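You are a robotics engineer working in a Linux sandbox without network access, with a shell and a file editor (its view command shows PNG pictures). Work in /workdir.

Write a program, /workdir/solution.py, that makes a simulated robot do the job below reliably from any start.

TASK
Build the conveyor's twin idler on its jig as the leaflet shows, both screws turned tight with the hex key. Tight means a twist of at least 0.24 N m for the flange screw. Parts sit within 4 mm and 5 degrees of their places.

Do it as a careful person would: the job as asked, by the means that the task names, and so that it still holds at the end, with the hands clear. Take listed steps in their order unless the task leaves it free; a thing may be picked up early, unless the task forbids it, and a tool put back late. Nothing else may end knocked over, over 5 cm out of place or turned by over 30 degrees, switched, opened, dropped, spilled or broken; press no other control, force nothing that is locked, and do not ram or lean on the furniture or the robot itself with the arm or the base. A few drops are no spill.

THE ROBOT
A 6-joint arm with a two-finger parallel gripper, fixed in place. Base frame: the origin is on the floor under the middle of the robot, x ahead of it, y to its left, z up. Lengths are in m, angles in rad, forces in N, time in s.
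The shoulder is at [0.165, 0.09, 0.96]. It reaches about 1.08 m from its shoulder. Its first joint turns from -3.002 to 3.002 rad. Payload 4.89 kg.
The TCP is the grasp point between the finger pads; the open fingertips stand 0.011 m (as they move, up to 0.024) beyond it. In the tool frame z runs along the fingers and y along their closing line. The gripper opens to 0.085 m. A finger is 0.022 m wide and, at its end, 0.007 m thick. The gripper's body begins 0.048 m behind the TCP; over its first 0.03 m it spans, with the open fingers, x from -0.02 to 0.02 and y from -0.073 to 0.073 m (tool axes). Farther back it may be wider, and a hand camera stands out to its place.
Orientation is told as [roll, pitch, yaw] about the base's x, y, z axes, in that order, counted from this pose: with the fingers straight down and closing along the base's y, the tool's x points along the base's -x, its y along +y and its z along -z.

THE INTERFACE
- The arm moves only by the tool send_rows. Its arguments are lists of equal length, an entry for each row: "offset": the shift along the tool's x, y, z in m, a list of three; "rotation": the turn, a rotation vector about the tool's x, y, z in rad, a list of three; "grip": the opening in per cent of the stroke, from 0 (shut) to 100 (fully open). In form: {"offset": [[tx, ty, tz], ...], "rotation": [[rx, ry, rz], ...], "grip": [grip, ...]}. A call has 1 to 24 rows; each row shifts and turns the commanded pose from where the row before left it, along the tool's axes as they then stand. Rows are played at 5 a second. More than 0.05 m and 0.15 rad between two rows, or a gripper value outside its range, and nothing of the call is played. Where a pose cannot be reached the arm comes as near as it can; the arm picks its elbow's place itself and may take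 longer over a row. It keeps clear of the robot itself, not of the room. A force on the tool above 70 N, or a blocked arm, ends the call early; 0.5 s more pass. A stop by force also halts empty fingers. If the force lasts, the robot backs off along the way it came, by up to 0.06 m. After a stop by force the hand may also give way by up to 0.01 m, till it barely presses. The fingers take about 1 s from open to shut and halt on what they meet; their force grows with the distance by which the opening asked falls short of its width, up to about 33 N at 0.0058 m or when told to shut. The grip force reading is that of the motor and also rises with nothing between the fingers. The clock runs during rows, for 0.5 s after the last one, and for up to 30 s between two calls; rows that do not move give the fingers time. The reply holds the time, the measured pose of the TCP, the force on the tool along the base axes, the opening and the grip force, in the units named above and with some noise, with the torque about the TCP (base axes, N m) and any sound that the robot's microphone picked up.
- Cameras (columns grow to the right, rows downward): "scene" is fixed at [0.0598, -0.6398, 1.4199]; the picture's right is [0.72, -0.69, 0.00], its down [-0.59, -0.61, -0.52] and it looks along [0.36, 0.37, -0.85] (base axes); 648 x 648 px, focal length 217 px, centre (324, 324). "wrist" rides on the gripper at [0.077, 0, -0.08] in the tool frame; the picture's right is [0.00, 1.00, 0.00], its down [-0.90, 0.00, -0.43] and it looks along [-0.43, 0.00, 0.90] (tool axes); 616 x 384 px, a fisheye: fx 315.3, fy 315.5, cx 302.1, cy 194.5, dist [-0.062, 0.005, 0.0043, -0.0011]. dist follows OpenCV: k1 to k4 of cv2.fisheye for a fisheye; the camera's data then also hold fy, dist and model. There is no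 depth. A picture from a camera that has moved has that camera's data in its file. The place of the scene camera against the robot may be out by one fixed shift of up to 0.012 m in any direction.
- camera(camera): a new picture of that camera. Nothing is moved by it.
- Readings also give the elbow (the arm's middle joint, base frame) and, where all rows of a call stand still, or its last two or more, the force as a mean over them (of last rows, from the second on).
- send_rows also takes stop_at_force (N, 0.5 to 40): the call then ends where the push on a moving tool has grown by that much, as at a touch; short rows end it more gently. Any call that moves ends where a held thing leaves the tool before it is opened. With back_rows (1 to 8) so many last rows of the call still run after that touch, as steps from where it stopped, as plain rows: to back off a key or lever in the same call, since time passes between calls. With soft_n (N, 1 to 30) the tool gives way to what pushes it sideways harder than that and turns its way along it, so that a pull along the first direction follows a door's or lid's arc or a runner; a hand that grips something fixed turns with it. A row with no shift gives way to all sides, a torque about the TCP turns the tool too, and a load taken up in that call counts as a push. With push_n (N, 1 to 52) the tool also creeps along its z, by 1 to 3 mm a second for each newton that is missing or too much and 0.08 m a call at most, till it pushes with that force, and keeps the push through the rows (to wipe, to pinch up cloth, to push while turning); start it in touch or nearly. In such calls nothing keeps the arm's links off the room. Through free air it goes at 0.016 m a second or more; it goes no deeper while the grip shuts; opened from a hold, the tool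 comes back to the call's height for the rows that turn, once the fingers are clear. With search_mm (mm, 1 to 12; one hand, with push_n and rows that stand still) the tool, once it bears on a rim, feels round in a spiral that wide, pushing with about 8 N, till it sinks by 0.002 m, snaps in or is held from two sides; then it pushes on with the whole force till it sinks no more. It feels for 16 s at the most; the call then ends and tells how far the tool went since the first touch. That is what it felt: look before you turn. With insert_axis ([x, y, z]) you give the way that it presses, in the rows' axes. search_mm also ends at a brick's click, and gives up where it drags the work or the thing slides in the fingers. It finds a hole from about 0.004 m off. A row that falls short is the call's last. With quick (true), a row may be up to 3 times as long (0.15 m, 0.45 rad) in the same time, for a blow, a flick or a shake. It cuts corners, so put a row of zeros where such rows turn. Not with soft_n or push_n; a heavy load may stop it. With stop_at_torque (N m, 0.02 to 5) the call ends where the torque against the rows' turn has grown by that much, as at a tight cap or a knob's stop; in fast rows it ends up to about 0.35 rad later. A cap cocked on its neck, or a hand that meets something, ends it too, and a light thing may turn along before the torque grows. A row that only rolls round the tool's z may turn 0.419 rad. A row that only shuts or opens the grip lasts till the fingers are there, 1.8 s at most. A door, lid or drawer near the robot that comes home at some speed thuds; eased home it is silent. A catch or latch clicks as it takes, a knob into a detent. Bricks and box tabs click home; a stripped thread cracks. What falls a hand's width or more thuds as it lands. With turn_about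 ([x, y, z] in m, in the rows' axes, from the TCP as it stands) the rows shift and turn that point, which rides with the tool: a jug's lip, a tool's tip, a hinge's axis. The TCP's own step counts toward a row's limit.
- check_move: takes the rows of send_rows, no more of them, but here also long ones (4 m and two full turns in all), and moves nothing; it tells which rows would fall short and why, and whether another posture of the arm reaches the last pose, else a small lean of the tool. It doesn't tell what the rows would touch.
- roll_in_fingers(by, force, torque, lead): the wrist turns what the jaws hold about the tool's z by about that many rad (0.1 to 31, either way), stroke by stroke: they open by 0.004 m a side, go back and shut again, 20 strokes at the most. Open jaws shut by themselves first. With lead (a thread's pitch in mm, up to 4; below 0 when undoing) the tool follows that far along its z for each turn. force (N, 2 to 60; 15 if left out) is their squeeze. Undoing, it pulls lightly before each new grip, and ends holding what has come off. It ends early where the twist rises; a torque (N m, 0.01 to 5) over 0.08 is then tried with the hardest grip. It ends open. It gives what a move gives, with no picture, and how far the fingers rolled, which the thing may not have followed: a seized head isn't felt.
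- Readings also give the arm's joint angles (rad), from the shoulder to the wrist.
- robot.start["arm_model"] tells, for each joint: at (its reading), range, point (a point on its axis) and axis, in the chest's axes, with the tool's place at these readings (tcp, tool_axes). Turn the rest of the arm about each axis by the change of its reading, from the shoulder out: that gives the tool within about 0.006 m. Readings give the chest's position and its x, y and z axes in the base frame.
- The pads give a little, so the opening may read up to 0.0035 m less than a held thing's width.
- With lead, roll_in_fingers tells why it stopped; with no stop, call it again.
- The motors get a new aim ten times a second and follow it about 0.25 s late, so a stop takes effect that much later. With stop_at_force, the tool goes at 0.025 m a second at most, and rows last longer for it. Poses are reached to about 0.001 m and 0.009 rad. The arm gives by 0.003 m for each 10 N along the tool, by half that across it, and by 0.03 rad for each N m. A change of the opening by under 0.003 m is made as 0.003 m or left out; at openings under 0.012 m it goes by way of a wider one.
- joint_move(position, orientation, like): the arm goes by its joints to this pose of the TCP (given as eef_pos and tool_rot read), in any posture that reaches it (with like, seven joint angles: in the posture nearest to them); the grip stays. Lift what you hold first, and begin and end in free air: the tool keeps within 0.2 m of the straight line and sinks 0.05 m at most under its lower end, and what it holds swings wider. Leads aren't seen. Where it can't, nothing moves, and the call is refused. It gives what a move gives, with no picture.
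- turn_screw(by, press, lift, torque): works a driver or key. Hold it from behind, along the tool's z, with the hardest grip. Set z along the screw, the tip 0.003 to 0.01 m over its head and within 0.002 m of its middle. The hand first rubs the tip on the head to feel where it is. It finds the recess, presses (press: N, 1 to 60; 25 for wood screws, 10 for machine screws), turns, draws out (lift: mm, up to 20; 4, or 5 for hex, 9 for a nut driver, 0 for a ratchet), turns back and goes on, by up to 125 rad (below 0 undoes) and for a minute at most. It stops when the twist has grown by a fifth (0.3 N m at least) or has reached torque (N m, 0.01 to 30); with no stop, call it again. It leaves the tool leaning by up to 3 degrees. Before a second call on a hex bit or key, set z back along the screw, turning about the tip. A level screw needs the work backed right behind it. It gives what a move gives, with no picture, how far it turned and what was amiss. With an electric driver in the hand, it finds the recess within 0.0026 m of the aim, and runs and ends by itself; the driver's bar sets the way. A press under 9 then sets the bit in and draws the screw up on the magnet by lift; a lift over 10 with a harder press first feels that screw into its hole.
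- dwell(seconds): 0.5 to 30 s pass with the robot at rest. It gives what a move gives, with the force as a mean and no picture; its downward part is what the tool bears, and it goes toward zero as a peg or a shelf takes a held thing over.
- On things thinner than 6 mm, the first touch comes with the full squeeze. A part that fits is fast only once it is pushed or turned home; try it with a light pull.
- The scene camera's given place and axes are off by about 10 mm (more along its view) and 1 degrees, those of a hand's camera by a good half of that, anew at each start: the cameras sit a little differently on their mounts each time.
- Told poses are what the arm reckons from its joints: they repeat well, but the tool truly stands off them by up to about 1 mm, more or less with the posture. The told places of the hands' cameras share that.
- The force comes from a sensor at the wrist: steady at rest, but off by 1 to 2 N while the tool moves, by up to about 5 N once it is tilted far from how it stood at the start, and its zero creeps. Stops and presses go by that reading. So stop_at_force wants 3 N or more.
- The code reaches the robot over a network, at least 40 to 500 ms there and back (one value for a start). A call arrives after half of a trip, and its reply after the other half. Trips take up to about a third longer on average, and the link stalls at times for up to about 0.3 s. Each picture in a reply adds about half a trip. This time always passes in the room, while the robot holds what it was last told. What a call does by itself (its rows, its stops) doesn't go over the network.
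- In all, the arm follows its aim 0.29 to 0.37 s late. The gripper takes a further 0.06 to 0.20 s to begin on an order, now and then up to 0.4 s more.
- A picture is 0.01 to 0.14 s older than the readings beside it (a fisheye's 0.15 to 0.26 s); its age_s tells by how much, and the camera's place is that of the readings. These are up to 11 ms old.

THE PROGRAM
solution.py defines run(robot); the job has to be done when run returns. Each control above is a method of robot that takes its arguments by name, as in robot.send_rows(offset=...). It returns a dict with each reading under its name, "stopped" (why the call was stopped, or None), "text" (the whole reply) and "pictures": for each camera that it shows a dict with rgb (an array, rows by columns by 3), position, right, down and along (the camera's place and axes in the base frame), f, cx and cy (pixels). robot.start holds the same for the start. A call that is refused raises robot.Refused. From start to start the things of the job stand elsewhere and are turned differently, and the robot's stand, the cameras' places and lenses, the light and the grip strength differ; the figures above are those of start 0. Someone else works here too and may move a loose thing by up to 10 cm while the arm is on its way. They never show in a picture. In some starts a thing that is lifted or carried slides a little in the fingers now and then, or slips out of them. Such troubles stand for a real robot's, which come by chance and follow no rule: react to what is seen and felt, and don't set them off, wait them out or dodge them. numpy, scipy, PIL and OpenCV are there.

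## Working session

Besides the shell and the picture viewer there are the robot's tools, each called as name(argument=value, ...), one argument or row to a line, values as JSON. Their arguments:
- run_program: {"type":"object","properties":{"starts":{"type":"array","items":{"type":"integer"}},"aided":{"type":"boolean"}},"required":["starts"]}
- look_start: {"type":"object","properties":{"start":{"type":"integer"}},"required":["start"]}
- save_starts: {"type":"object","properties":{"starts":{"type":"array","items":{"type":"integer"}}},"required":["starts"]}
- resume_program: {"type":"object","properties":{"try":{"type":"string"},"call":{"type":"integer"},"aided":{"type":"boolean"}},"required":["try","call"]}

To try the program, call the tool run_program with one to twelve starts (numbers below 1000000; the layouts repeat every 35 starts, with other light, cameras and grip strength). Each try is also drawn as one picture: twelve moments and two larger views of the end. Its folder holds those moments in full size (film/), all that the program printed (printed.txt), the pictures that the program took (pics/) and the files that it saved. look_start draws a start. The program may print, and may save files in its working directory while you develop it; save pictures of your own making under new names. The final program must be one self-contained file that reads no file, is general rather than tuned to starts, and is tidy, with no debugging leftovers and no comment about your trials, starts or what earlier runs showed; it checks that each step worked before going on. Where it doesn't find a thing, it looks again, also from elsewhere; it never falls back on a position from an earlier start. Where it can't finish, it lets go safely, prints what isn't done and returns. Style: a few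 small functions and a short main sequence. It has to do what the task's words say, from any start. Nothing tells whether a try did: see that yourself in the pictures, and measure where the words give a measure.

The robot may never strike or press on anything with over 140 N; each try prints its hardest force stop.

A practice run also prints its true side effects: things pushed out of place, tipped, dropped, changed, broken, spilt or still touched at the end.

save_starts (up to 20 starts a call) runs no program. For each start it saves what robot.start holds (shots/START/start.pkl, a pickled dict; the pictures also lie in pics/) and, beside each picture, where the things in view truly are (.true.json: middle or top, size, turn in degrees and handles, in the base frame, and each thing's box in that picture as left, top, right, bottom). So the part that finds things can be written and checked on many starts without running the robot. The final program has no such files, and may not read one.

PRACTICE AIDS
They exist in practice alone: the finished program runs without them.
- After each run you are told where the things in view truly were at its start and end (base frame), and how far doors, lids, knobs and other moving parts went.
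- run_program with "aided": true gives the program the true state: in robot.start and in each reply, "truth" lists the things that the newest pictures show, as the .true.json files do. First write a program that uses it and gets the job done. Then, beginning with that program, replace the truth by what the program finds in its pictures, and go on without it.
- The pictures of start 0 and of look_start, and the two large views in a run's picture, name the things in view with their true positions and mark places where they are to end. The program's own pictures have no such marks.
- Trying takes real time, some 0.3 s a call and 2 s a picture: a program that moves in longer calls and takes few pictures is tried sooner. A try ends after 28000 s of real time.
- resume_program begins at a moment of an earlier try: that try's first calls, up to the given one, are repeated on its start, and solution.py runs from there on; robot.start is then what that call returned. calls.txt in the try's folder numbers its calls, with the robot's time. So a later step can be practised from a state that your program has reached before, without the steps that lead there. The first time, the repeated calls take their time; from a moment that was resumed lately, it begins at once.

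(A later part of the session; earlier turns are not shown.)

```bash
cd /workdir && cat src/a_geom.py src/b_see.py
```

```text
"""Builds the conveyor's twin idler on its jig, guided by the hand camera and the wrist force.

Poses are 4 x 4 matrices. Lengths are in m. Places are told in the bench frame: its origin is on the
bench top midway between the jig's shafts, x runs through the shafts, y towards the robot, z up.
"""
from collections import Counter, namedtuple
from contextlib import suppress
from dataclasses import dataclass
from functools import cache
from itertools import product

import cv2
import numpy as np
from scipy.optimize import least_squares
from scipy.spatial.transform import Rotation

# ---------------------------------------------------------------------------------------- geometry

UP = np.array([0.0, 0.0, 1.0])
FINGERS_DOWN = np.diag([-1.0, 1.0, -1.0, 1.0])
RING = np.array([[np.cos(angle), np.sin(angle), 0] for angle in np.arange(12) * np.pi / 6])
RANDOM = np.random.default_rng(0)


def pose(shift=(0, 0, 0), turn=(0, 0, 0)):
    """The pose, or stack of poses, with this shift and rotation vector."""
    shift, turn = np.broadcast_arrays(np.array(shift, float), np.array(turn, float))
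    result = np.tile(np.eye(4), shift.shape[:-1] + (1, 1))
    result[..., :3, :3] = Rotation.from_rotvec(turn.copy()).as_matrix()
    result[..., :3, 3] = shift
    return result


def apply(frame, points):
    return points @ np.swapaxes(frame[..., :3, :3], -1, -2) + frame[..., None, :3, 3]


def inverse(frame):
    return np.linalg.inv(frame)


def length(vectors):
    return np.linalg.norm(vectors, axis=-1)


def unit(vectors):
    return vectors / (length(vectors)[..., None] + 1e-12)


def wrap(angle):
    return (angle + np.pi) % (2 * np.pi) - np.pi


def turn_of(frame):
    return Rotation.from_matrix(frame[..., :3, :3]).as_rotvec()


def tilt_of(frame):
    """The angle between the frame's z axis and the vertical line."""
    return np.arccos(min(1.0, abs(frame[2, 2])))


def swing(start, end):
    """The shortest rotation vector that takes one direction to another."""
    axis = np.cross(start, end)
    return unit(axis) * np.arctan2(length(axis), np.dot(start, end))


def upright(position, yaw):
    """The tool pose, or stack of poses, with the fingers straight down."""
    return pose(position, np.multiply.outer(yaw, UP)) @ FINGERS_DOWN


def raised(frame, by):
    return pose(np.multiply.outer(by, UP)) @ frame


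def box(x, y, z):
    """A box from its spans, as its low and its high corner."""
    return np.array([x, y, z], float).T


def box_points(corners, spacing):
    """Points over the faces of a box."""
    counts = np.ceil((corners[1] - corners[0]) / spacing).astype(int) + 1
    axes = [np.linspace(low, high, count) for low, high, count in zip(*corners, counts)]
    points = np.stack(np.meshgrid(*axes), -1).reshape(-1, 3)
    return points[np.isclose(points[:, None], corners).any((1, 2))]


def tip_reach(width):
    """How far the fingertips stand beyond the TCP at this opening."""
    return np.interp(width, [0.012, 0.025, 0.038, 0.051, 0.068, 0.085], [0.024, 0.0237, 0.0226, 0.0205, 0.0165, 0.011])


def finger_boxes(width):
    """Both fingers and their links at this opening, in the tool frame."""
    inner, tip = width / 2, tip_reach(width)
    spans = [(0.011, (inner, inner + 0.008), (tip - 0.008, tip)),
             (0.011, (inner, inner + 0.011), (tip - 0.022, tip - 0.008)),
             (0.011, (inner, inner + 0.015), (tip - 0.038, tip - 0.022)),
             (0.019, (inner, inner + 0.032), (-0.03, tip - 0.038)),
             (0.019, (inner, inner / 2 + 0.053), (-0.048, -0.03)),
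             (0.020, (0.0, 0.073), (-0.1, -0.048))]
    return [box((-x, x), sorted(side * np.array(y)), z) for x, y, z in spans for side in (1, -1)]


Solid = namedtuple("Solid", "frame corners rounding", defaults=[0.0])  # a box, widened by `rounding` in x and y


def slab(x, y, z):
    return Solid(np.eye(4), box(x, y, z))


def cylinder(radius, z, x=0.0, y=0.0):
    return Solid(np.eye(4), box((x, x), (y, y), z), radius)


def distance(solid, points):
    """How far the points are outside the solid; below zero inside it."""
    local = (points - solid.frame[:3, 3]) @ solid.frame[:3, :3]
    x, y, z = np.moveaxis(np.maximum(solid.corners[0] - local, local - solid.corners[1]), -1, 0)
    across = np.hypot(np.maximum(x, 0), np.maximum(y, 0)) + np.minimum(np.maximum(x, y), 0)
    return np.maximum(across - solid.rounding, z)


def are_clear(points, radii, solids):
    """Whether balls with these middles and radii all keep out of the solids."""
    points = np.reshape(points, (-1, 3))
    middle = points.mean(0)
    extent = (length(points - middle) + radii).max()
    return all(distance(solid, middle) > extent or (distance(solid, points) > radii).all() for solid in solids)

# ------------------------------------------------------------------------------------------ seeing

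class Camera:
    """The hand camera: its lens, and its mount in the tool frame."""

    def __init__(self, picture, tool):
        self.focal = np.array([picture["f"], picture["fy"]])
        self.centre = np.array([picture["cx"], picture["cy"]])
        self.dist = np.array(picture["dist"], float)
        told = np.eye(4)
        told[:3] = np.transpose([picture[name] for name in ("right", "down", "along", "position")])
        self.mount = inverse(tool) @ told

    def pixels(self, points):
        radius = np.hypot(points[..., 0], points[..., 1]) + 1e-9
        angle = np.minimum(np.arctan2(radius, points[..., 2]), 1.5)
        bent = angle * np.polyval(np.r_[self.dist[::-1], 1].astype(points.dtype), angle * angle)
        return (points[..., :2] * (bent / radius)[..., None] * self.focal + self.centre).astype(np.float32)

    def rays(self, pixels):
        plane = ((np.reshape(pixels, (-1, 1, 2)) - self.centre) / self.focal).astype(float)
        plane = cv2.fisheye.undistortPoints(plane, np.eye(3), self.dist)[:, 0]
        return unit(np.c_[plane, np.ones(len(plane))])


class View:
    """A picture as layers of tone and colour; they are NaN where the fingers or the lens rim hide the room."""

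    def __init__(self, camera, rgb, tool, width):
        self.camera, self.tool = camera, tool
        rows, columns = np.indices(rgb.shape[:2])
        hidden = (np.hypot(columns - camera.centre[0], rows - camera.centre[1]) > camera.focal[0]).astype(np.uint8)
        for corners in finger_boxes(width):
            outline = camera.pixels(apply(inverse(camera.mount), box_points(corners, 0.005)))
            cv2.fillConvexPoly(hidden, cv2.convexHull(outline.astype(np.int32)), 1)
        red, green, blue = np.where(hidden > 0, np.nan, np.moveaxis(rgb, 2, 0)).astype(np.float32)
        grey = (red + green + blue) / 3
        sharp, soft = (cv2.GaussianBlur(np.log(grey + 15), (0, 0), blur) for blur in (1, 3))
        self.layers = {"tone": grey / np.nanpercentile(grey, 70),
                       "glint": 9 * abs(sharp - soft),
                       "blue": (blue - red) / (grey + 30),
                       "yellow": np.maximum(np.minimum(red, green) - blue - abs(red - green), 0) / (grey + 30),
                       "orange": np.maximum(red - green, 0) / (grey + 30) * (green > blue + 10),
                       "dark": -np.log(np.minimum(np.minimum(red, green), blue) + 10) / 2}

    @property
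    def frame(self):
        return self.tool @ self.camera.mount

    def pixels(self, points):
        return self.camera.pixels(apply(inverse(self.frame).astype(np.float32), points.astype(np.float32)))

    def rays(self, pixels):
        return self.camera.rays(pixels) @ self.frame[:3, :3].T

    def sample(self, layer, points):
        """The layer's values at a two-dimensional array of points."""
        return cv2.remap(self.layers[layer], self.pixels(points), None, cv2.INTER_LINEAR, borderValue=np.nan)

    def worth(self, points):
        """How well the view shows level faces at these points: near and from above is best."""
        sight = self.frame[:3, 3] - points
        return (sight[..., 2] / length(sight)) ** 2 * (0.3 / length(sight)) ** 2


def level_grid(height, spacing):
    """Points over the working area of the bench, at one height."""
    x, y = np.meshgrid(np.arange(-0.5, 0.38, spacing), np.arange(-0.33, 0.23, spacing))
    return np.stack([x, y, np.full_like(x, height)], -1)


def meet(origins, directions, groups, weights):
    """The point where each group of rays meets, and by how much each ray misses it, as an angle."""
    across = np.eye(3) - directions[:, :, None] * directions[:, None]
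    matrix, vector = np.zeros((groups.max() + 1, 3, 3)), np.zeros((groups.max() + 1, 3, 1))
    np.add.at(matrix, groups, across * weights[:, None, None])
    np.add.at(vector, groups, across @ origins[:, :, None] * weights[:, None, None])
    points = np.linalg.solve(matrix + 1e-12 * np.eye(3), vector)[..., 0]
    return points, (across @ unit(points[groups] - origins)[:, :, None])[..., 0]


def track_corners(views):
    """Corners on the bench as (view, pixel) lists, each followed through several views."""
    spacing = 0.0008
    grid = level_grid(0.008, spacing)
    maps, masks, tracks = [], [], []
    for view in views:
        tone = view.sample("tone", grid)
        masks.append(cv2.erode((np.isfinite(tone) & (view.worth(grid) > 0.25)).astype(np.uint8), np.ones((21, 21))))
        tone = np.log(np.nan_to_num(tone, nan=1) + 0.15)
        maps.append(np.clip(128 + 130 * (tone - cv2.GaussianBlur(tone, (0, 0), 9)), 0, 255).astype(np.uint8))
    for i in range(len(views)):
        corners = cv2.goodFeaturesToTrack(maps[i], 60, 0.03, 12, mask=masks[i] * (grid[..., 1] > -0.16), blockSize=7)
        if corners is None:
            continue
        found = [[] for _ in corners]
        for j, view in enumerate(views):
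            there, ok, change = cv2.calcOpticalFlowPyrLK(maps[i], maps[j], corners, None, winSize=(17, 17), maxLevel=2)
            back = cv2.calcOpticalFlowPyrLK(maps[j], maps[i], there, None, winSize=(17, 17), maxLevel=2)[0]
            clear = cv2.remap(masks[j], there, None, cv2.INTER_NEAREST)
            pixels = view.pixels(grid[0, 0] + spacing * np.c_[there[:, 0], np.zeros(len(there))])
            for k in np.flatnonzero((ok > 0) & (clear > 0) & (change < 14) & (length(back - corners) < 0.5)):
                found[k].append((j, pixels[k]))
        tracks += [track for track in found if len(track) >= 3]
    return tracks


def calibrate(camera, views):
    """Corrects the camera's mount so that the views agree on the corners that they share."""
    tracks = track_corners(views)
    if len(tracks) < 30:
        return False
    groups = np.array([k for k, track in enumerate(tracks) for _ in track])
    tools = np.array([views[j].tool for track in tracks for j, _ in track])
    rays = camera.rays([pixel for track in tracks for _, pixel in track])

    def misses(change, weights):
        frames = tools @ (camera.mount @ pose(change[:3], change[3:]))
        return meet(frames[:, :3, 3], (frames[:, :3, :3] @ rays[:, :, None])[..., 0], groups, weights)[1]

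    change, weights = np.zeros(6), np.ones(len(groups))
    for tolerance in np.geomspace(0.01, 0.0012, 8):
        weights = 1 / (1 + (length(misses(change, weights)) / tolerance) ** 2)
        change = least_squares(lambda c: (misses(c, weights) * np.sqrt(weights)[:, None]).ravel(), change,
                               x_scale=0.005, gtol=1e-14, max_nfev=3).x
    camera.mount = camera.mount @ pose(change[:3], change[3:])
    return np.median(length(misses(np.zeros(6), weights))) < 0.003


def circle(radius, x=0.0, y=0.0, count=24):
    """An outline: rows of a point's x and y and of its outward normal."""
    angles = np.linspace(0, 2 * np.pi, count, endpoint=False)
    normals = np.c_[np.cos(angles), np.sin(angles)]
    return np.c_[radius * normals + [x, y], normals]


def rectangle(corners, count=16):
    middle, half = corners[:, :2].mean(0), (corners[1, :2] - corners[0, :2]) / 2
    along = np.linspace(-0.9, 0.9, count)[:, None]
    return np.vstack([np.c_[middle + half * (normal + along * normal[::-1]), np.tile(normal, (count, 1))]
                      for normal in np.array([[1, 0], [0, 1], [-1, 0], [0, -1]])])


def edges(outline, z, near, far):
    """An outline at height z, with the step in the picture that is expected inwards across it.

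    The step is given for the side that faces the camera and for the side that faces away.
    """
    zero = np.zeros(len(outline))
    return np.c_[outline[:, :2], zero + z, outline[:, 2:], zero, zero + near, zero + far]


def silhouette(outline, bottom, top, step):
    return np.vstack([edges(outline, bottom, step, 0), edges(outline, top, 0, step)])


class Edges:
    """The model of a thing that lies more or less flat: level outlines in one layer of the views."""

    def __init__(self, layer, *rows):
        self.layer, self.rows, self.glossy = layer, np.vstack(rows), False

    def seen_from(self, eye):
        """The points of the edges, their normals, and the steps that are expected across them."""
        points, normals, (near, far) = self.rows[:, :3], self.rows[:, 3:6], self.rows[:, 6:].T
        return points, normals, far + (near - far) * np.clip(0.5 + 4 * (unit(eye - points) * normals).sum(1), 0, 1)


def rim_of(solid, eye):
    """Points all round the solid's outer edge as it is seen from the eye, and their normals."""
    sight = unit(solid.corners.mean(0) - eye)
    ways = circle(1, count=36)[:, :2] @ pose(turn=swing(UP, sight))[:3, :2].T
    corners = np.where(ways > 0, *solid.corners[::-1]) + solid.rounding * unit(ways * (1 - UP))
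    sides = corners - np.roll(corners, 1, 0)
    normals = np.cross(sides, sight)
    ends = np.cumsum(length(normals))
    along = np.arange(0.001, ends[-1], 0.002)
    side = np.searchsorted(ends, along)
    return corners[side] - sides[side] * ((ends[side] - along) / length(normals[side]))[:, None], unit(normals[side])


class Contour:
    """The model of a thing in any pose: its outer edge. A glossy thing may be darker or paler than the bench."""

    def __init__(self, layer, shape, glossy):
        self.layer, self.shape, self.glossy = layer, shape, glossy

    def seen_from(self, eye):
        points, normals = np.hstack([rim_of(solid, eye) for solid in self.shape])
        beside = points + 0.001 * normals
        rays = beside[:, None] + unit(beside - eye)[:, None] * np.linspace(-0.1, 0.1, 101)[:, None]
        free = np.all([distance(solid, rays).min(1) > 0 for solid in self.shape], 0)
        return points[free], normals[free], np.ones(free.sum())


def match(model, views, frames, blur):
    """How well the views show the model's edges at each of these poses, from -1 to 1."""
    total, weight, mean = 0.0, 1e-9, frames.mean(0)
    for view in views:
        points, normals, expected = model.seen_from((inverse(mean) @ view.frame)[:3, 3])
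        inner, outer = (view.sample(model.layer, apply(frames, points + way * normals)) for way in (-blur, blur))
        step = abs(inner - outer) if model.glossy else inner - outer
        expected = expected * view.worth(apply(mean, points)) * (np.isfinite(step).mean(0) > 0.5)
        total += np.nan_to_num(step / (0.15 + abs(step))) @ expected
        weight += abs(expected).sum()
    return total / weight


def fit(model, views, frame, spread, blur=0.002, axes=None, rounds=14):
    """The pose near `frame` at which the model matches best, and that match.

    `spread` tells how far to search along and round the axes of the frame, or of the pose `axes`.
    """
    axes = frame if axes is None else axes
    rest, mean, covariance = inverse(axes) @ frame, np.zeros(6), np.diag(np.square(spread))
    for blur in np.geomspace(blur, 0.0009, 14)[:rounds]:
        steps = RANDOM.multivariate_normal(mean, covariance, 100)
        scores = match(model, views, axes @ pose(steps[:, :3], steps[:, 3:]) @ rest, blur)
        best = steps[np.argsort(-scores)[:14]]
        covariance = 0.25 * covariance + 0.75 * (best - mean).T @ (best - mean) / len(best)
        mean = best.mean(0)
    frame = axes @ pose(mean[:3], mean[3:]) @ rest
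    return frame, match(model, views, frame[None], max(blur, 0.0013))[0]
```

```bash
cd /workdir && cat src/c_bench.py src/d_arm.py
```

```text
# ------------------------------------------------------------------------------- the bench and its parts

SHAFTS = (-0.036, 0.036)
SEAT, SHAFT_TOP = 0.018, 0.115
SCREW_TOPS = np.array([[-0.14, 0.12, 0.044], [-0.18, 0.12, 0.044]])  # screws, key and pin stand in holders
KEY_TOP = np.array([-0.23, 0.12, 0.109])
PIN_TOP = np.array([0.115, 0.135, 0.108])
PLATES = [slab((-0.2595, -0.1105), (0.096, 0.144), (0, 0.006)),
          slab((-0.299, -0.101), (-0.0665, 0.0665), (0, 0.006)),
          slab((0.0995, 0.2805), (-0.1005, 0.1005), (0, 0.006)),
          slab((-0.0755, 0.0755), (-0.046, 0.046), (0, 0.006)),
          slab((-0.0555, 0.0555), (-0.02, 0.02), (0.006, SEAT))]
FIXTURES = [slab((-2, 2), (-2, 2), (-1, 0)), *PLATES,
            slab((-0.246, -0.124), (0.108, 0.132), (0, 0.036)),
            cylinder(0.014, (0, 0.025), *PIN_TOP[:2]),
            cylinder(0.005, (0, 0.013), -0.277, -0.034),
            *[cylinder(0.005, (0, 0.013), x, y) for x in (0.13, 0.19, 0.25) for y in (-0.07, 0, 0.07)],
            *[slab((x, x + 0.006), (-0.055, 0.055), (0, 0.014)) for x in (-0.211, -0.171)],
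            *[cylinder(0.007, (0, SHAFT_TOP), x) for x in SHAFTS]]
BENCH_EDGES = Edges("tone", *[silhouette(rectangle(plate.corners), *plate.corners[:, 2], -1) for plate in PLATES])
CARD = pose(turn=(-1.103, 0, 0))  # the slope of the leaflet's face


@dataclass(eq=False)
class Kind:
    """A kind of thing, with its frame in the middle of its top face. It is best held by the first of its solids."""
    name: str
    shape: list
    colour: str  # the layer of a view in which it stands out
    edges: Edges = None  # how it shows when it lies flat; the kit, which stands in holders, has none
    rests: tuple = (0.0,)  # the tilts at which it is laid on the bench; it is best taken up from the first
    gaps: tuple = (0.0007, 0.0025, 0.0045, 0.007)  # how far the fingertips may end above the bottom of what they hold

    def __post_init__(self):
        self.height = -self.shape[0].corners[0, 2]
        self.depth = -min(solid.corners[0, 2] for solid in self.shape)
        self.contour = Contour("tone" if self.colour in ("tone", "glint") else "dark", self.shape,
                               glossy=self.colour in ("glint", "orange", "yellow"))
        self.points = np.vstack([box_points(solid.corners, 0.01) + solid.rounding * way
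                                 for solid in self.shape for way in (RING if solid.rounding else RING[:1])])
        self.radius = length(self.points - self.points.mean(0)).max()


@dataclass(eq=False)
class Part:
    kind: Kind
    frame: np.ndarray
    score: float = 1.0

    @property
    def solids(self):
        return [solid._replace(frame=self.frame) for solid in self.kind.shape]

    @property
    def middle(self):
        return self.frame[:3, 3] - self.frame[:3, 2] * self.kind.height / 2


def block_edges():
    lobes = np.vstack([circle(0.0208, x) for x in SHAFTS])
    lobes = lobes[(abs(lobes[:, 0]) > 0.036) | (abs(lobes[:, 1]) > 0.013)]
    waist = rectangle(box((-0.016, 0.016), (-0.0112, 0.0112), (0, 0)), 5)
    races = [edges(circle(0.0164, x), 0, -1, -1) for x in SHAFTS]
    return Edges("blue", silhouette(np.vstack([lobes, waist[waist[:, 2] == 0]]), -0.0125, -0.0005, 1), *races)


def white_ring_edges(bore, rim, far_step, *more):
    return Edges("tone", edges(circle(bore), 0, -1, 0), edges(circle(bore), -0.0015, 0, -1),
                 edges(circle(rim), -0.001, 1, far_step), *more)


BLOCK = Kind("bearing block",
             [slab(SHAFTS, (-0.011, 0.011), (-0.014, 0)), *[cylinder(0.021, (-0.014, 0), x) for x in SHAFTS]],
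             "blue", block_edges())
PULLEY = Kind("pulley", [cylinder(0.0175, (-0.013, 0))], "glint",
              white_ring_edges(0.0081, 0.0166, 0.5, edges(circle(0.0166), -0.011, 0.4, 0)))
LONG = Kind("long spacer", [cylinder(0.012, (-0.02, 0))], "tone", white_ring_edges(0.0075, 0.0119, 1))
SHORT = Kind("short spacer", [cylinder(0.012, (-0.009, 0))], "dark",
             Edges("tone", silhouette(circle(0.0121), -0.008, -0.0005, -1), edges(circle(0.007), -0.0075, 0, 0.7)))
SCREW = Kind("flange screw",
             [cylinder(0.006, (-0.006, 0)), cylinder(0.0105, (-0.008, -0.006)), cylinder(0.004, (-0.02, -0.008))],
             "dark", rests=(1.04, 2.18), gaps=(-0.003, 0.0007, 0.002))
KEY = Kind("hex key", [slab((-0.035, 0.035), (-0.008, 0.008), (-0.016, 0)), cylinder(0.0055, (-0.026, -0.016)),
                       cylinder(0.003, (-0.105, -0.026))],
           "orange", rests=(1.57,), gaps=(-0.014, -0.005, 0.0007))
PIN = Kind("guard pin", [cylinder(0.009, (-0.016, 0)), cylinder(0.004, (-0.108, -0.016))],
           "yellow", rests=(1.52,), gaps=(-0.003, 0.0007))
KEY_AT_HOME = Part(KEY, pose(KEY_TOP, np.pi / 2 * UP))
HOLDERS = [*[Part(SCREW, pose(top)) for top in SCREW_TOPS], KEY_AT_HOME, Part(PIN, pose(PIN_TOP))]
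LAYERS = (BLOCK, PULLEY, SHORT, PULLEY, LONG, PULLEY, BLOCK)  # what the leaflet puts on the shafts, in its order
STACK = [Part(kind, pose((x, 0, SEAT + rise))) for kind, rise in zip(LAYERS, np.cumsum([kind.height for kind in LAYERS]))
         for x in ((0,) if kind is BLOCK else SHAFTS)]
SEATED, LEAD = 0.123, 0.00125  # the top of a seated screw, and the pitch of its six turns of thread
TIGHT = 0.36  # the twist, in N m, to which the screws are pulled: half as much again as the job asks
SEEN, CLOSE, STRAY = 0.42, 0.25, 0.35  # the matches that count as seeing a part: in the survey, in one look, fallen


def patches(view, layer):
    """The rays to the largest patches of a colour, each as long as it takes to sink by 1 m."""
    mask = cv2.morphologyEx((np.nan_to_num(view.layers[layer]) > 0.4).astype(np.uint8), cv2.MORPH_OPEN, np.ones((3, 3)))
    _, _, sizes, middles = cv2.connectedComponentsWithStats(mask)
    rays = [view.rays(middles[i])[0] for i in 1 + np.argsort(-sizes[1:, cv2.CC_STAT_AREA])[:4]]
    return [ray / -ray[2] for ray in rays if ray[2] < -0.2]


def sight_bench(view):
    """The bench's pose, roughly, from the pin's yellow knob and the key's orange handle; None if it is not in view."""
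    fits = []
    for knob, handle in product(patches(view, "yellow"), patches(view, "orange")):
        depth = length(PIN_TOP - KEY_TOP) / length(knob - handle)
        if 0.15 < depth < 0.8:
            turn = swing(PIN_TOP - KEY_TOP, knob - handle)[2] * UP
            guess = pose(view.frame[:3, 3] + depth * knob, turn) @ pose(0.005 * UP - PIN_TOP)
            fits.append(fit(BENCH_EDGES, [view], guess, [0.005, 0.005, 0.005, 0, 0, 0.02], 0.004))
    frame, score = max(fits, key=lambda found: found[1], default=(None, 0))
    return frame if score > 0.25 else None


def best_views(views, point, count=6):
    worths = [view.worth(point) * np.isfinite(view.sample("tone", point + 0.02 * RING[None])).mean() ** 3 for view in views]
    return [views[i] for i in np.argsort(worths)[::-1][:count] if worths[i] > 0.15 * max(worths)]


def blended(views, layer, height, spacing=0.0015):
    """The bench from straight above, for what lies at this height."""
    grid = level_grid(height, spacing)
    values = np.array([view.sample(layer, grid) for view in views])
    weights = np.array([view.worth(grid) ** 2 for view in views]) * np.isfinite(values)
    return grid, ((np.nan_to_num(values) * weights).sum(0) / (weights.sum(0) + 1e-9)).astype(np.float32)


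def peaks(response, least):
    rows, columns = np.nonzero((response > least) & (response >= cv2.dilate(response, np.ones((11, 11)))))
    return sorted(zip(rows, columns), key=lambda at: -response[at])


def ring_guesses(views):
    """Where something round is darker than all that is about it: a bore, or a black spacer."""
    for kinds, heights, inner, outer, count in (((PULLEY, LONG), (0.014, 0.02, 0.026, 0.033), 3, 6.7, 40),
                                                ((SHORT,), (0.006, 0.012, 0.02), 6, 11, 12)):
        grids, responses = [], []
        for height in heights:
            grid, tone = blended(views, "tone", height)
            tone = np.log(cv2.GaussianBlur(tone, (0, 0), 0.8) + 0.1)
            steps = [np.roll(tone, np.rint(outer * way).astype(int), (0, 1))
                     - np.roll(tone, np.rint(inner * way).astype(int), (0, 1)) for way in circle(1, count=12)[:, :2]]
            grids.append(grid)
            responses.append(np.sort(steps, 0)[:6].mean(0))
        level = np.argmax(responses, 0)
        for at in peaks(np.max(responses, 0), 0.06)[:count]:
            yield from ((kind, pose(grids[level[at]][at])) for kind in kinds)


def block_guesses(views):
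    grid, blue = blended(views, "blue", 0.016)
    x, y = np.meshgrid(*[np.arange(-44, 45) * 0.0015] * 2)
    angles, responses = np.linspace(0, np.pi, 24, endpoint=False), []
    for angle in angles:
        along, across = abs(x * np.cos(angle) + y * np.sin(angle)), abs(y * np.cos(angle) - x * np.sin(angle))
        off_axis = np.hypot(along - SHAFTS[1], across)
        outside = np.minimum(off_axis - 0.021, np.maximum(along - SHAFTS[1], across - 0.011))
        body = (outside < 0) & (off_axis > 0.015)
        rest = (outside < 0.008) & ~body
        responses.append(cv2.filter2D(blue, -1, body / body.sum() - rest / rest.sum()))
    for at in peaks(np.max(responses, 0), 0.15)[:10]:
        yield BLOCK, pose(grid[at], angles[np.argmax([response[at] for response in responses])] * UP)


def locate(kind, views, guess):
    """The part of this kind that matches best near the guess. It is taken to lie flat unless it clearly leans."""
    views, spin = best_views(views, guess[:3, 3]), 0.08 * (kind is BLOCK)
    leaning, score = fit(kind.edges, views, guess, [0.002, 0.002, 0.004, 0.15, 0.15, spin], 0.0025)
    if score < SEEN:
        return Part(kind, leaning, score)
    level = pose(leaning[:3, 3], swing(leaning[:3, 2], UP)) @ pose(turn=turn_of(leaning))
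    level, level_score = fit(kind.edges, views, level, [0.001, 0.001, 0.002, 0, 0, spin / 4], 0.0013)
    return Part(kind, level, level_score) if level_score > score - 0.02 else Part(kind, leaning, score)


def find_leaflet(views):
    """The leaflet as a list of solids: its face and all that is behind it."""
    outline = rectangle(box((-0.21, 0.21), (-0.2, 0), (0, 0)))
    model = Edges("tone", edges(outline[outline[:, 3] >= 0], 0, 1, 1))
    feet = [pose((x, -0.19, 0)) for x in np.arange(-0.12, 0.13, 0.03)]
    fits = [fit(model, views, foot @ CARD, [0.015, 0.02, 0, 0, 0, 0.12], 0.008, foot) for foot in feet]
    face, score = max(fits, key=lambda found: found[1])
    return [Solid(face, box((-0.214, 0.214), (-0.305, 0.03), (-0.14, 0.008)))] if score > SEEN else []


def find_parts(views, wanted, known):
    """The best matches for the wanted kinds of part that lie in no known solid and not in each other."""
    def is_free(point, radius):
        return are_clear(point, radius, known + [solid for part in parts for solid in part.solids])

    parts, wanted = [], list(wanted)
    for guesses in (block_guesses, ring_guesses):
        found = [locate(kind, views, guess) for kind, guess in guesses(views)
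                 if kind in wanted and is_free(guess[:3, 3], -0.008)]
        for part in sorted(found, key=lambda part: -part.score):
            if part.kind in wanted and part.score > SEEN and is_free(part.middle, 0.002):
                parts.append(part)
                wanted.remove(part.kind)
    return parts


def patch_guesses(views, kind, known):
    """Where the views agree on a patch of the kind's colour that lies on a known solid and not in one."""
    grids, responses = [], []
    for height in (0.01, 0.022) if kind.edges else (0.01, 0.025, 0.046, 0.08, 0.124):
        grid, layer = blended(views, kind.colour, height)
        layer = cv2.GaussianBlur(layer, (0, 0), 3 + 100 * np.ptp(kind.shape[0].corners[:, 0]))
        around = [np.roll(layer, np.rint((kind.radius / 0.0015 + 4) * way[:2]).astype(int), (0, 1)) for way in RING]
        grids.append(grid)
        responses.append(layer - np.sort(around, 0)[-2 if kind.edges else 5])
    level = np.argmax(responses, 0)
    points = [grids[level[at]][at] for at in peaks(np.max(responses, 0), 0.04)]
    return [point for point in points if point[0] > -0.46 and abs(point[1] + 0.03) < 0.23
            and are_clear(point, 0.002, known) and not are_clear(point - 0.02 * UP, 0.02, known)][:16]


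def gap_under(part, known):
    """How far the part would have to sink to rest on a known solid; 0.02 if that is more, or if it would overhang."""
    points = apply(part.frame, part.kind.points)
    if are_clear(points.mean(0) - np.outer(np.linspace(0, part.kind.radius + 0.004, 12), UP), 0.003, known):
        return 0.02
    near = [solid for solid in known if distance(solid, points).min() < 0.02]
    return next((gap for gap in np.arange(-0.02, 0.02, 0.001) if not are_clear(points - gap * UP, 0, near)), 0.02)


def locate_stray(kind, views, point, known):
    """The best match near the point for a thing of this kind that rests on a known solid, whichever way it lies."""
    views = best_views(views, point, 4)
    turns = [pose(turn=yaw * UP) @ pose(turn=tilt * RING[0]) for yaw in np.arange(16) * np.pi / 8
             for tilt in {0, *kind.rests, np.pi if kind is SCREW else max(kind.rests) or np.pi / 2}
             if yaw == 0 or 0 < tilt < np.pi or not kind.shape[0].rounding]
    parts = [Part(kind, pose(point) @ turn @ pose(kind.height / 2 * UP)) for turn in turns]
    for count, reach, rounds in ((len(parts), 0.004, 4), (6, 0.002, 14)):
        spread = reach * np.array([1, 1, 1, 30, 30, 30])
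        parts = [Part(kind, *fit(kind.contour, views, part.frame, spread, 0.0025, rounds=rounds)) for part in parts[:count]]
        for part in parts:
            part.score -= 20 * max(0, abs(gap_under(part, known)) - reach)
        parts.sort(key=lambda part: -part.score)
    return parts[0]


# ------------------------------------------------------------------------------------------ the arm

SHOULDER = np.array([[0.06, 0.0, 0.96]])  # where the first two joint axes meet, in the base frame
UPPER_ARM, FOREARM, STROKE, MOST_LEAN = 0.425, 0.392, 0.085, 0.95
Posture = namedtuple("Posture", "heading roll stretch links")


class Setback(Exception):
    """A step did not come off."""


@cache
def hand_balls(margin, *widths):
    """Middles and radii of balls that cover the hand, in the tool frame, with the fingers at all these widths."""
    pieces = [(box_points(box((0.05, 0.087), (-0.016, 0.016), (-0.115, -0.091)), 0.008), 0.005 + margin),
              (box_points(box((-0.05, -0.035), (-0.016, 0.016), (-0.115, -0.088)), 0.008), 0.005 + margin),
              (np.outer(np.linspace(-0.115, -0.24, 9), UP), 0.041 + margin)]
    for width in widths:
        for corners in finger_boxes(width):
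            if corners[1, 0] < 0.015:
                corners[:, 0] += [-margin, margin]
                corners[:, 1] += margin * np.sign(corners[:, 1]) * (abs(corners[:, 1]) > max(widths) / 2)
                pieces.append((box_points(corners, 0.005), 0.0))
            else:
                pieces.append((box_points(corners, 0.011), 0.002 + margin))
    return np.vstack([points for points, _ in pieces]), np.hstack([[radius] * len(points) for points, radius in pieces])


class Arm:
    """Moves the tool between poses in the bench frame."""

    def __init__(self, robot):
        self.robot, self.bench, self.opening, self.reply = robot, np.eye(4), STROKE, robot.start
        self.camera = Camera(robot.start["pictures"]["wrist"], self.tool)

    @property
    def tool(self):
        turn = Rotation.from_euler("xyz", self.reply["tool_rot"]).as_rotvec()
        return inverse(self.bench) @ pose(self.reply["eef_pos"], turn) @ FINGERS_DOWN

    @property
    def shoulder(self):
        return apply(inverse(self.bench), SHOULDER)[0]

    def posture(self, tools):
        """How the arm stands at this pose or these poses, with points along its links from the wrist to the elbow."""
        shoulder, wrist = self.shoulder, tools[..., :3, 3] - 0.242 * tools[..., :3, 2]
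        x, y, _ = np.moveaxis(wrist - shoulder, -1, 0)
        heading = np.arctan2(y, x) - np.arcsin(np.minimum(1, 0.134 / np.hypot(x, y)))
        side = np.stack([-np.sin(heading), np.cos(heading), 0 * heading], -1)
        out = unit(np.cross(tools[..., :3, 2], side))
        joints = [wrist, wrist - 0.1 * out, wrist - 0.1 * out - 0.134 * side]
        stretch, way = length(joints[2] - shoulder), unit(joints[2] - shoulder)
        along = ((UPPER_ARM ** 2 - FOREARM ** 2 + stretch ** 2) / (2 * stretch))[..., None]
        joints.append(shoulder + along * way + np.sqrt(np.maximum(0, UPPER_ARM ** 2 - along ** 2)) * np.cross(way, side))
        roll = np.arctan2((out * tools[..., :3, 1]).sum(-1), -(out * tools[..., :3, 0]).sum(-1))
        return Posture(heading, roll, stretch, np.linspace(joints[:-1], joints[1:], 9))

    def can_stand(self, tools):
        _, roll, stretch, _ = self.posture(tools)
        return (0.22 < stretch) & (stretch < 0.81) & (abs(roll) < 2.98) & (-tools[..., 2, 2] > np.cos(MOST_LEAN + 0.01))

    def can_go(self, *targets):
        """Asks the robot, which also knows where the arm would meet its own body."""
        poses = np.vstack([self.path(start, end, 0.045) for start, end in zip((self.tool, *targets), targets)])
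        rows = self.rows(poses[np.linspace(0, len(poses) - 1, min(len(poses), 25)).round().astype(int)])
        return "fall short" not in self.robot.check_move(**rows)["text"]

    def lean_and_yaw(self, tool):
        """The tool's orientation as a yaw, counted the way the wrist can roll, followed by a lean."""
        lean, posture = swing(-UP, tool[:3, 2]), self.posture(tool)
        yaw, near = turn_of(pose(turn=-lean) @ tool @ FINGERS_DOWN)[2], posture.heading - posture.roll
        return lean + (near + wrap(yaw - near)) * UP

    def path(self, start, end, step):
        first, last = (np.r_[tool[:3, 3], self.lean_and_yaw(tool)] for tool in (start, end))
        count = int(max(length((last - first)[:3]) / step, length((last - first)[3:]) / 0.12)) + 1
        ways = np.linspace(first, last, count + 1)
        return pose(ways[:, :3], ways[:, 3:] * (1 - UP)) @ pose(turn=ways[:, 3:] * UP) @ FINGERS_DOWN

    def rows(self, poses):
        steps = inverse(poses[:-1]) @ poses[1:]
        return {"offset": steps[:, :3, 3].tolist(), "rotation": turn_of(steps).tolist(),
                "grip": [100 * self.opening / STROKE] * len(steps)}

    def send(self, poses, **options):
        """Plays the poses; tells whether something stopped the tool on its way."""
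        for first in range(0, len(poses) - 1, 24):
            self.reply = self.robot.send_rows(**self.rows(poses[first:first + 25]), **options)
            if self.reply["stopped"]:
                return True
        return False

    def move(self, target, step=0.04):
        """Goes through free air and comes to rest at the target."""
        for _ in range(3):
            poses = self.path(self.tool, target, step)
            if self.send(np.vstack([poses, poses[-1:]])):
                raise Setback(f"the arm was stopped: {self.reply['stopped']}")
            if length(self.reply["wrist_force"]) > 12:
                raise Setback("the hand has met something")
            miss = inverse(target) @ self.tool
            if length(miss[:3, 3]) < 0.0015 and length(turn_of(miss)) < 0.015:
                return
        if length(miss[:3, 3]) > 0.005:
            raise Setback("the arm fell short")

    def feel(self, target, step=0.002, force=6):
        """Goes slowly towards the target; tells whether it touched something."""
        return self.send(self.path(self.tool, target, step), stop_at_force=force)

    def search(self):
        """Presses the held thing down and feels round for the hole that it is to enter."""
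        self.send(np.array([self.tool] * 3), push_n=10, search_mm=5, insert_axis=(-self.tool[2, :3]).tolist())

    def roll(self, angle, step, about, **options):
        """Turns the tool clockwise about a vertical through a point of the tool frame; tells whether it was stopped."""
        turns = pose(about, np.outer(np.linspace(0, angle, int(abs(angle) / step) + 2), -self.tool[2, :3]))
        return self.send(turns @ pose(-about), **options)

    def rest(self, seconds):
        self.reply = self.robot.dwell(seconds=seconds)

    def grip(self, opening):
        """Sets the fingers and gives the width that they reach."""
        self.opening = min(opening, STROKE)
        self.send(np.array([self.tool] * 2))
        return self.reply["width"]

    def look(self):
        picture = self.robot.camera(camera="wrist")["pictures"]["wrist"]
        return View(self.camera, picture["rgb"], self.tool, self.reply["width"])
```

```bash
cd /workdir && cat src/e_cell.py
```

```text
# ------------------------------------------------------------------------------------------ planning

FITS = ((0.004, 0.015, 0.0), (0.002, 0.012, 0.25), (0.0007, 0.007, 0.7))  # room round the fingers, slack, cost
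LIFT, SLACK = 0.035, 0.009
SQUARE = 0.15  # a thing that is held more askew than this is set down and taken again
Grasp = namedtuple("Grasp", "part tool width opening")


def hoisted(tool, height):
    """The tool raised till it is at least this high."""
    return raised(tool, np.maximum(0, height - tool[2, 3]))


def lifted(grasp):
    axis = grasp.part.frame[:3, 2]
    return pose(LIFT * (axis if axis[2] > 0.8 else UP)) @ grasp.tool


def pinching(yaw, pitch, corner, width):
    """Tool poses whose fingertips have their lower corner at this (x, z) of a frame that is turned by the yaw."""
    return (upright((0, 0, 0), yaw) @ pose(corner[:, :1] * RING[0] - corner[:, 1:] * UP, np.outer(pitch, RING[3]))
            @ pose(np.outer(np.where(pitch < 0, -0.011, 0.011), RING[0]) - tip_reach(width) * UP))


def holds(part, solid, quarter):
    """Ways to hold the part by this solid, across its y or, a quarter turn on, across its x: width, poses, costs.

    Straight holds on much of the solid's height are cheap. Holds on a thin rim, on which the part swivels, are dear,
    as are those from which it cannot be laid down well. Nothing wider than the solid may come between the pads.
    """
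    size = np.ptp(solid.corners, axis=0)
    width, height = size[1 - quarter] + 2 * solid.rounding, size[2]
    yaws = np.linspace(0, 2 * np.pi, 48 if solid.rounding else 2, endpoint=False) + quarter * np.pi / 2
    grid = np.meshgrid(yaws, np.linspace(-1.6, 1.6, 33), (-0.004, 0, 0.003, 0.006, 0.011), part.kind.gaps)
    yaw, pitch, aside, gap = np.reshape(grid, (4, -1))
    tools = pinching(yaw, pitch, np.c_[np.where(pitch < 0, aside, -aside), gap - height / 2], width)
    x, _, z = np.moveaxis(apply(inverse(tools), np.outer(np.linspace(-0.5, 0.5, 15), height * UP)), -1, 0)
    covered = ((abs(x) < 0.0075) & (z < tip_reach(width) - 0.0005 - 0.003 * abs(np.sin(pitch[:, None])))).mean(1)
    costs = np.where(covered > 0.25, 2.5 * (1 - covered) + 25 * abs(x.mean(1)) + 10 * gap, np.inf)
    costs += 600 * np.maximum(0, 0.004 - covered * height)
    ends = pose(solid.corners.mean(0), [(0, 0, 0), (np.pi, 0, 0)])
    tools = np.vstack(ends[:, None] @ tools)
    askew = np.arccos(np.clip(-tools[:, 2, 2], -1, 1))
    costs = np.tile(costs, 2) + askew + 0.6 * (askew > SQUARE) + 1.5 * (askew > MOST_LEAN)
    costs += 3 * np.maximum(0, askew - part.kind.rests[0] - MOST_LEAN + 0.2) * (part.kind is SCREW) + 2 * (height < 0.003)
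    x, y, z = np.moveaxis(apply(inverse(tools), part.kind.points), -1, 0)
    blocked = ((abs(x) < 0.011) & (abs(y) > width / 2 + 0.001) & (z < tip_reach(width))).any(1)
    return width, part.frame @ tools, np.where(blocked, np.inf, costs)


class Cell:
    """What is known of the bench and of the thing in the hand, and the free ways between them."""

    def __init__(self, arm):
        self.arm, self.views, self.spin, self.leaflet = arm, [], -0.7, []
        self.loose, self.placed = [], set(HOLDERS)  # what lies about, and what is in a holder or on the jig
        self.held, self.width = None, 0.0  # the thing in the hand, with its pose in the tool frame
        self.tight = set()

    def solids(self, without=None):
        things = [part for part in (*self.loose, *self.placed) if part is not without]
        return FIXTURES + self.leaflet + [solid for part in things for solid in part.solids]

    def has_room(self, tools, margin, *widths, without=None):
        """Whether the arm can stand at all these poses without touching anything."""
        solids, (points, radii) = self.solids(without), hand_balls(margin, *widths)
        return all(self.arm.can_stand(tool) and are_clear(apply(tool, points), radii, solids)
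                   and are_clear(self.arm.posture(tool).links, 0.055 + margin, solids) for tool in tools)

    def can_carry(self, load, tools, margin, without=None):
        points, solids = apply(load.frame, load.kind.points), self.solids(without)
        return all(are_clear(apply(tool, points), margin, solids) for tool in tools)

    def can_see(self, part):
        """Whether nothing stands between the hand camera and the part."""
        eye = (self.arm.tool @ self.arm.camera.mount)[:3, 3]
        return are_clear(np.linspace(eye, part.middle + 0.006 * RING, 30)[:-4], 0, self.solids(part))

    def route(self, target):
        """The stops of a way to the target: up, across at the lowest free height, and down. None if there is none."""
        arm = self.arm
        widths = np.linspace(0, round(max(arm.opening, arm.reply["width"]), 3), 3)
        for margin, height in product((0.008, 0.003), np.arange(0.08, 0.4, 0.02)):
            stops = [hoisted(arm.tool, height), hoisted(target, height), target]
            way = raised(arm.path(*stops[:2], 0.015)[1:], -0.008)
            if self.has_room(way, margin, *widths) and (not self.held or self.can_carry(self.held, way, margin)):
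                return stops if arm.can_go(*stops) else None
        return None

    def travel(self, target):
        self.follow(self.route(target))

    def follow(self, stops):
        if stops is None:
            raise Setback("there is no free way for the arm")
        for stop, step in zip(stops, (0.03, 0.04, 0.02)):
            if not np.allclose(stop, self.arm.tool, atol=0.0015):
                self.arm.move(stop, step)

    def grasps(self, parts):
        """All grasps on these parts that are within reach, cheapest first, each with the room that it asks for."""
        options = []
        for part in parts:
            homeward = unit(self.arm.shoulder - part.middle)
            for (k, solid), quarter in product(enumerate(part.kind.shape), (0, 1)):
                if quarter and (solid.rounding or part.kind is BLOCK) or k and part.kind in (KEY, PIN):
                    continue
                width, tools, costs = holds(part, solid, quarter)
                costs += 1.2 * (k > 0 or quarter) + 0.5 * length(tools[:, :2, 2]) - 0.1 * tools[:, :3, 0] @ homeward
                above = apply(tools, box_points(finger_boxes(width)[0], 1))[..., 2].min(1) > 0
                for i in np.flatnonzero(np.isfinite(costs) & above & self.arm.can_stand(tools)):
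                    options += [(costs[i] + extra, room, Grasp(part, tools[i], width, width + slack))
                                for room, slack, extra in FITS]
        return [option[1:] for option in sorted(options, key=lambda option: option[0])]

    def plan_grasp(self, parts):
        """The cheapest grasp on any of these parts that has room, also on the way in and out; None if none has."""
        for margin, grasp in self.grasps(parts):
            part, tool, width, opening = grasp
            if not self.has_room([tool], margin, opening, width + 0.001):
                continue
            way_out = hoisted(lifted(grasp), np.array([0, 0.08, 0.1, 0.12, 0.14, 0.16]))
            if (self.has_room(way_out, margin, opening)
                    and self.can_carry(Part(part.kind, inverse(tool) @ part.frame), way_out, 0.001, part)
                    and self.arm.can_go(way_out[-1], way_out[0], tool)):
                return grasp
        return None

    def nearest_first(self, tools):
        now = self.arm.lean_and_yaw(self.arm.tool)
        return sorted(tools, key=lambda tool: length(self.arm.lean_and_yaw(tool) - now))

    def letting_go(self):
        """The width of the fingers, and the opening at which they clear all of what they hold."""
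        width = round(self.arm.reply["width"], 3)
        widest = np.ptp(apply(self.held.frame, self.held.kind.points)[:, 1]) if self.held else 0
        return width, round(max(width, widest - 0.002), 3) + SLACK

    def can_let_go(self, tool):
        way_out = raised(tool, np.array([0, 0.02, 0.04]))
        return self.has_room(way_out, 0.002, *self.letting_go()) and self.arm.can_go(way_out[-1], tool)

    def plan_placing(self, aim, most):
        """The tool pose that takes the held thing nearest to its aim, and how far short that is, at most `most`."""
        yaws = np.linspace(0, 2 * np.pi, 48 if aim.kind.shape[0].rounding else 2, endpoint=False)
        tools = aim.frame @ pose(turn=np.outer(yaws, UP)) @ inverse(self.held.frame)
        for short, tool in product(np.arange(0, min(most, 0.025), 0.002), tools if aim.kind is KEY else self.nearest_first(tools)):
            if self.can_let_go(raised(tool, short + 0.002)):
                return raised(tool, short), short
        raise Setback(f"the hand has no room to put the {aim.kind.name} in")

    def plan_touch(self, aim, opening):
        """A tool pose whose fingertips rest on the top of the aim; None if something is in the way."""
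        for pitch in (0, 0.5):
            tools = (upright(aim.frame[:3, 3] + 0.011 * np.sin(pitch) * UP, np.arange(48) * np.pi / 24)
                     @ pose(turn=pitch * RING[3]) @ pose(-tip_reach(opening) * UP))
            for tool in self.nearest_first(tools):
                way = raised(tool, np.arange(-0.006, 0.1, 0.01))
                if self.has_room(way, 0.002, opening + 0.006, without=aim) and self.arm.can_go(way[-1], way[0]):
                    return tool
        return None

    def plan_parking(self):
        """A tool pose that sets the held thing down on the bare bench, gently and much as it is best taken."""
        held, others = self.held, self.solids()[1:]
        load, askew = apply(held.frame, held.kind.points), np.arctan2(held.frame[0, 2], -held.frame[2, 2])
        rank, best = np.repeat([*enumerate(np.copysign(held.kind.rests, askew) - askew)], 13, 0).T
        leans = np.clip(best + np.resize(np.linspace(-0.6, 0.6, 13), len(best)), -MOST_LEAN, MOST_LEAN)
        tools = FINGERS_DOWN @ pose(turn=-np.outer(leans, RING[3])) @ pose(-held.middle)
        tools = raised(tools, -apply(tools, np.vstack([load, hand_balls(0, *self.letting_go())[0]]))[..., 2].min(1))
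        falls = apply(tools, load)[..., 2].min(1)
        spots = [(x, y, 0) for x in np.arange(-0.3, 0.31, 0.02) for y in np.arange(-0.15, 0.16, 0.02)]
        spots.sort(key=lambda spot: np.hypot(spot[0], spot[1] - 0.13))
        for leaning in tools[np.argsort(5 * falls + 0.08 * (leans - best) ** 2 + 0.012 * rank)]:
            turned = self.nearest_first(pose(turn=np.outer(np.arange(12) * np.pi / 6, UP)) @ leaning)
            turned.sort(key=lambda tool: -round((tool @ held.frame)[1, 2], 1))
            for tool in (pose(spot) @ tool for spot, tool in product(spots, turned)):
                points = apply(tool, load)
                if points[:, 1].max() < 0.18 and are_clear(points, 0.015, others) and self.can_let_go(raised(tool, 0.006)):
                    return tool
        raise Setback(f"there is no room to set the {held.kind.name} down")

    def plan_shove(self, part):
        """Where shut fingertips start and end to push the part out into the open; None if they cannot get at it."""
        middle, others = apply(part.frame, part.kind.points).mean(0), self.solids(part)
        column = np.outer(np.linspace(0.02, 0.12, 6), UP)

        def cramp(push):
            spot = (middle + push) * (1 - UP)
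            return length(push) / 10 - min(0.04, *[distance(solid, spot + column).min() for solid in others[1:]])

        for push in sorted((far * way for far, way in product((0.03, 0.06, 0.09), RING)), key=cramp):
            if not (abs(middle + push) < (0.33, 0.14, 1)).all() or not are_clear(np.linspace(middle, middle + push), 0.002, others):
                continue
            facing = pose(middle, np.arctan2(push[1], push[0]) * UP)
            for _ in range(400):
                behind = RANDOM.uniform((-0.045, -0.007, -0.005), (-0.02, 0.007, 0.007))
                start = (facing @ pose(behind, RANDOM.uniform(-0.7, 0.7, 3) * (1 - UP))
                         @ upright(tip_reach(0) * UP, RANDOM.integers(4) * np.pi / 2))
                stroke = pose(np.linspace(0 * UP, push + unit(push) * (-behind[0] - 0.015), 12)) @ start
                way_in, way_out = (raised(tool, np.arange(0, 0.13, 0.015)) for tool in stroke[[0, -1]])
                if (self.has_room(way_in, 0.002, 0.0) and self.has_room([*stroke, *way_out], 0.002, 0.0, without=part)
                        and self.arm.can_go(way_in[-1], start, stroke[-1])):
                    return start, stroke[-1]
        return None
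```

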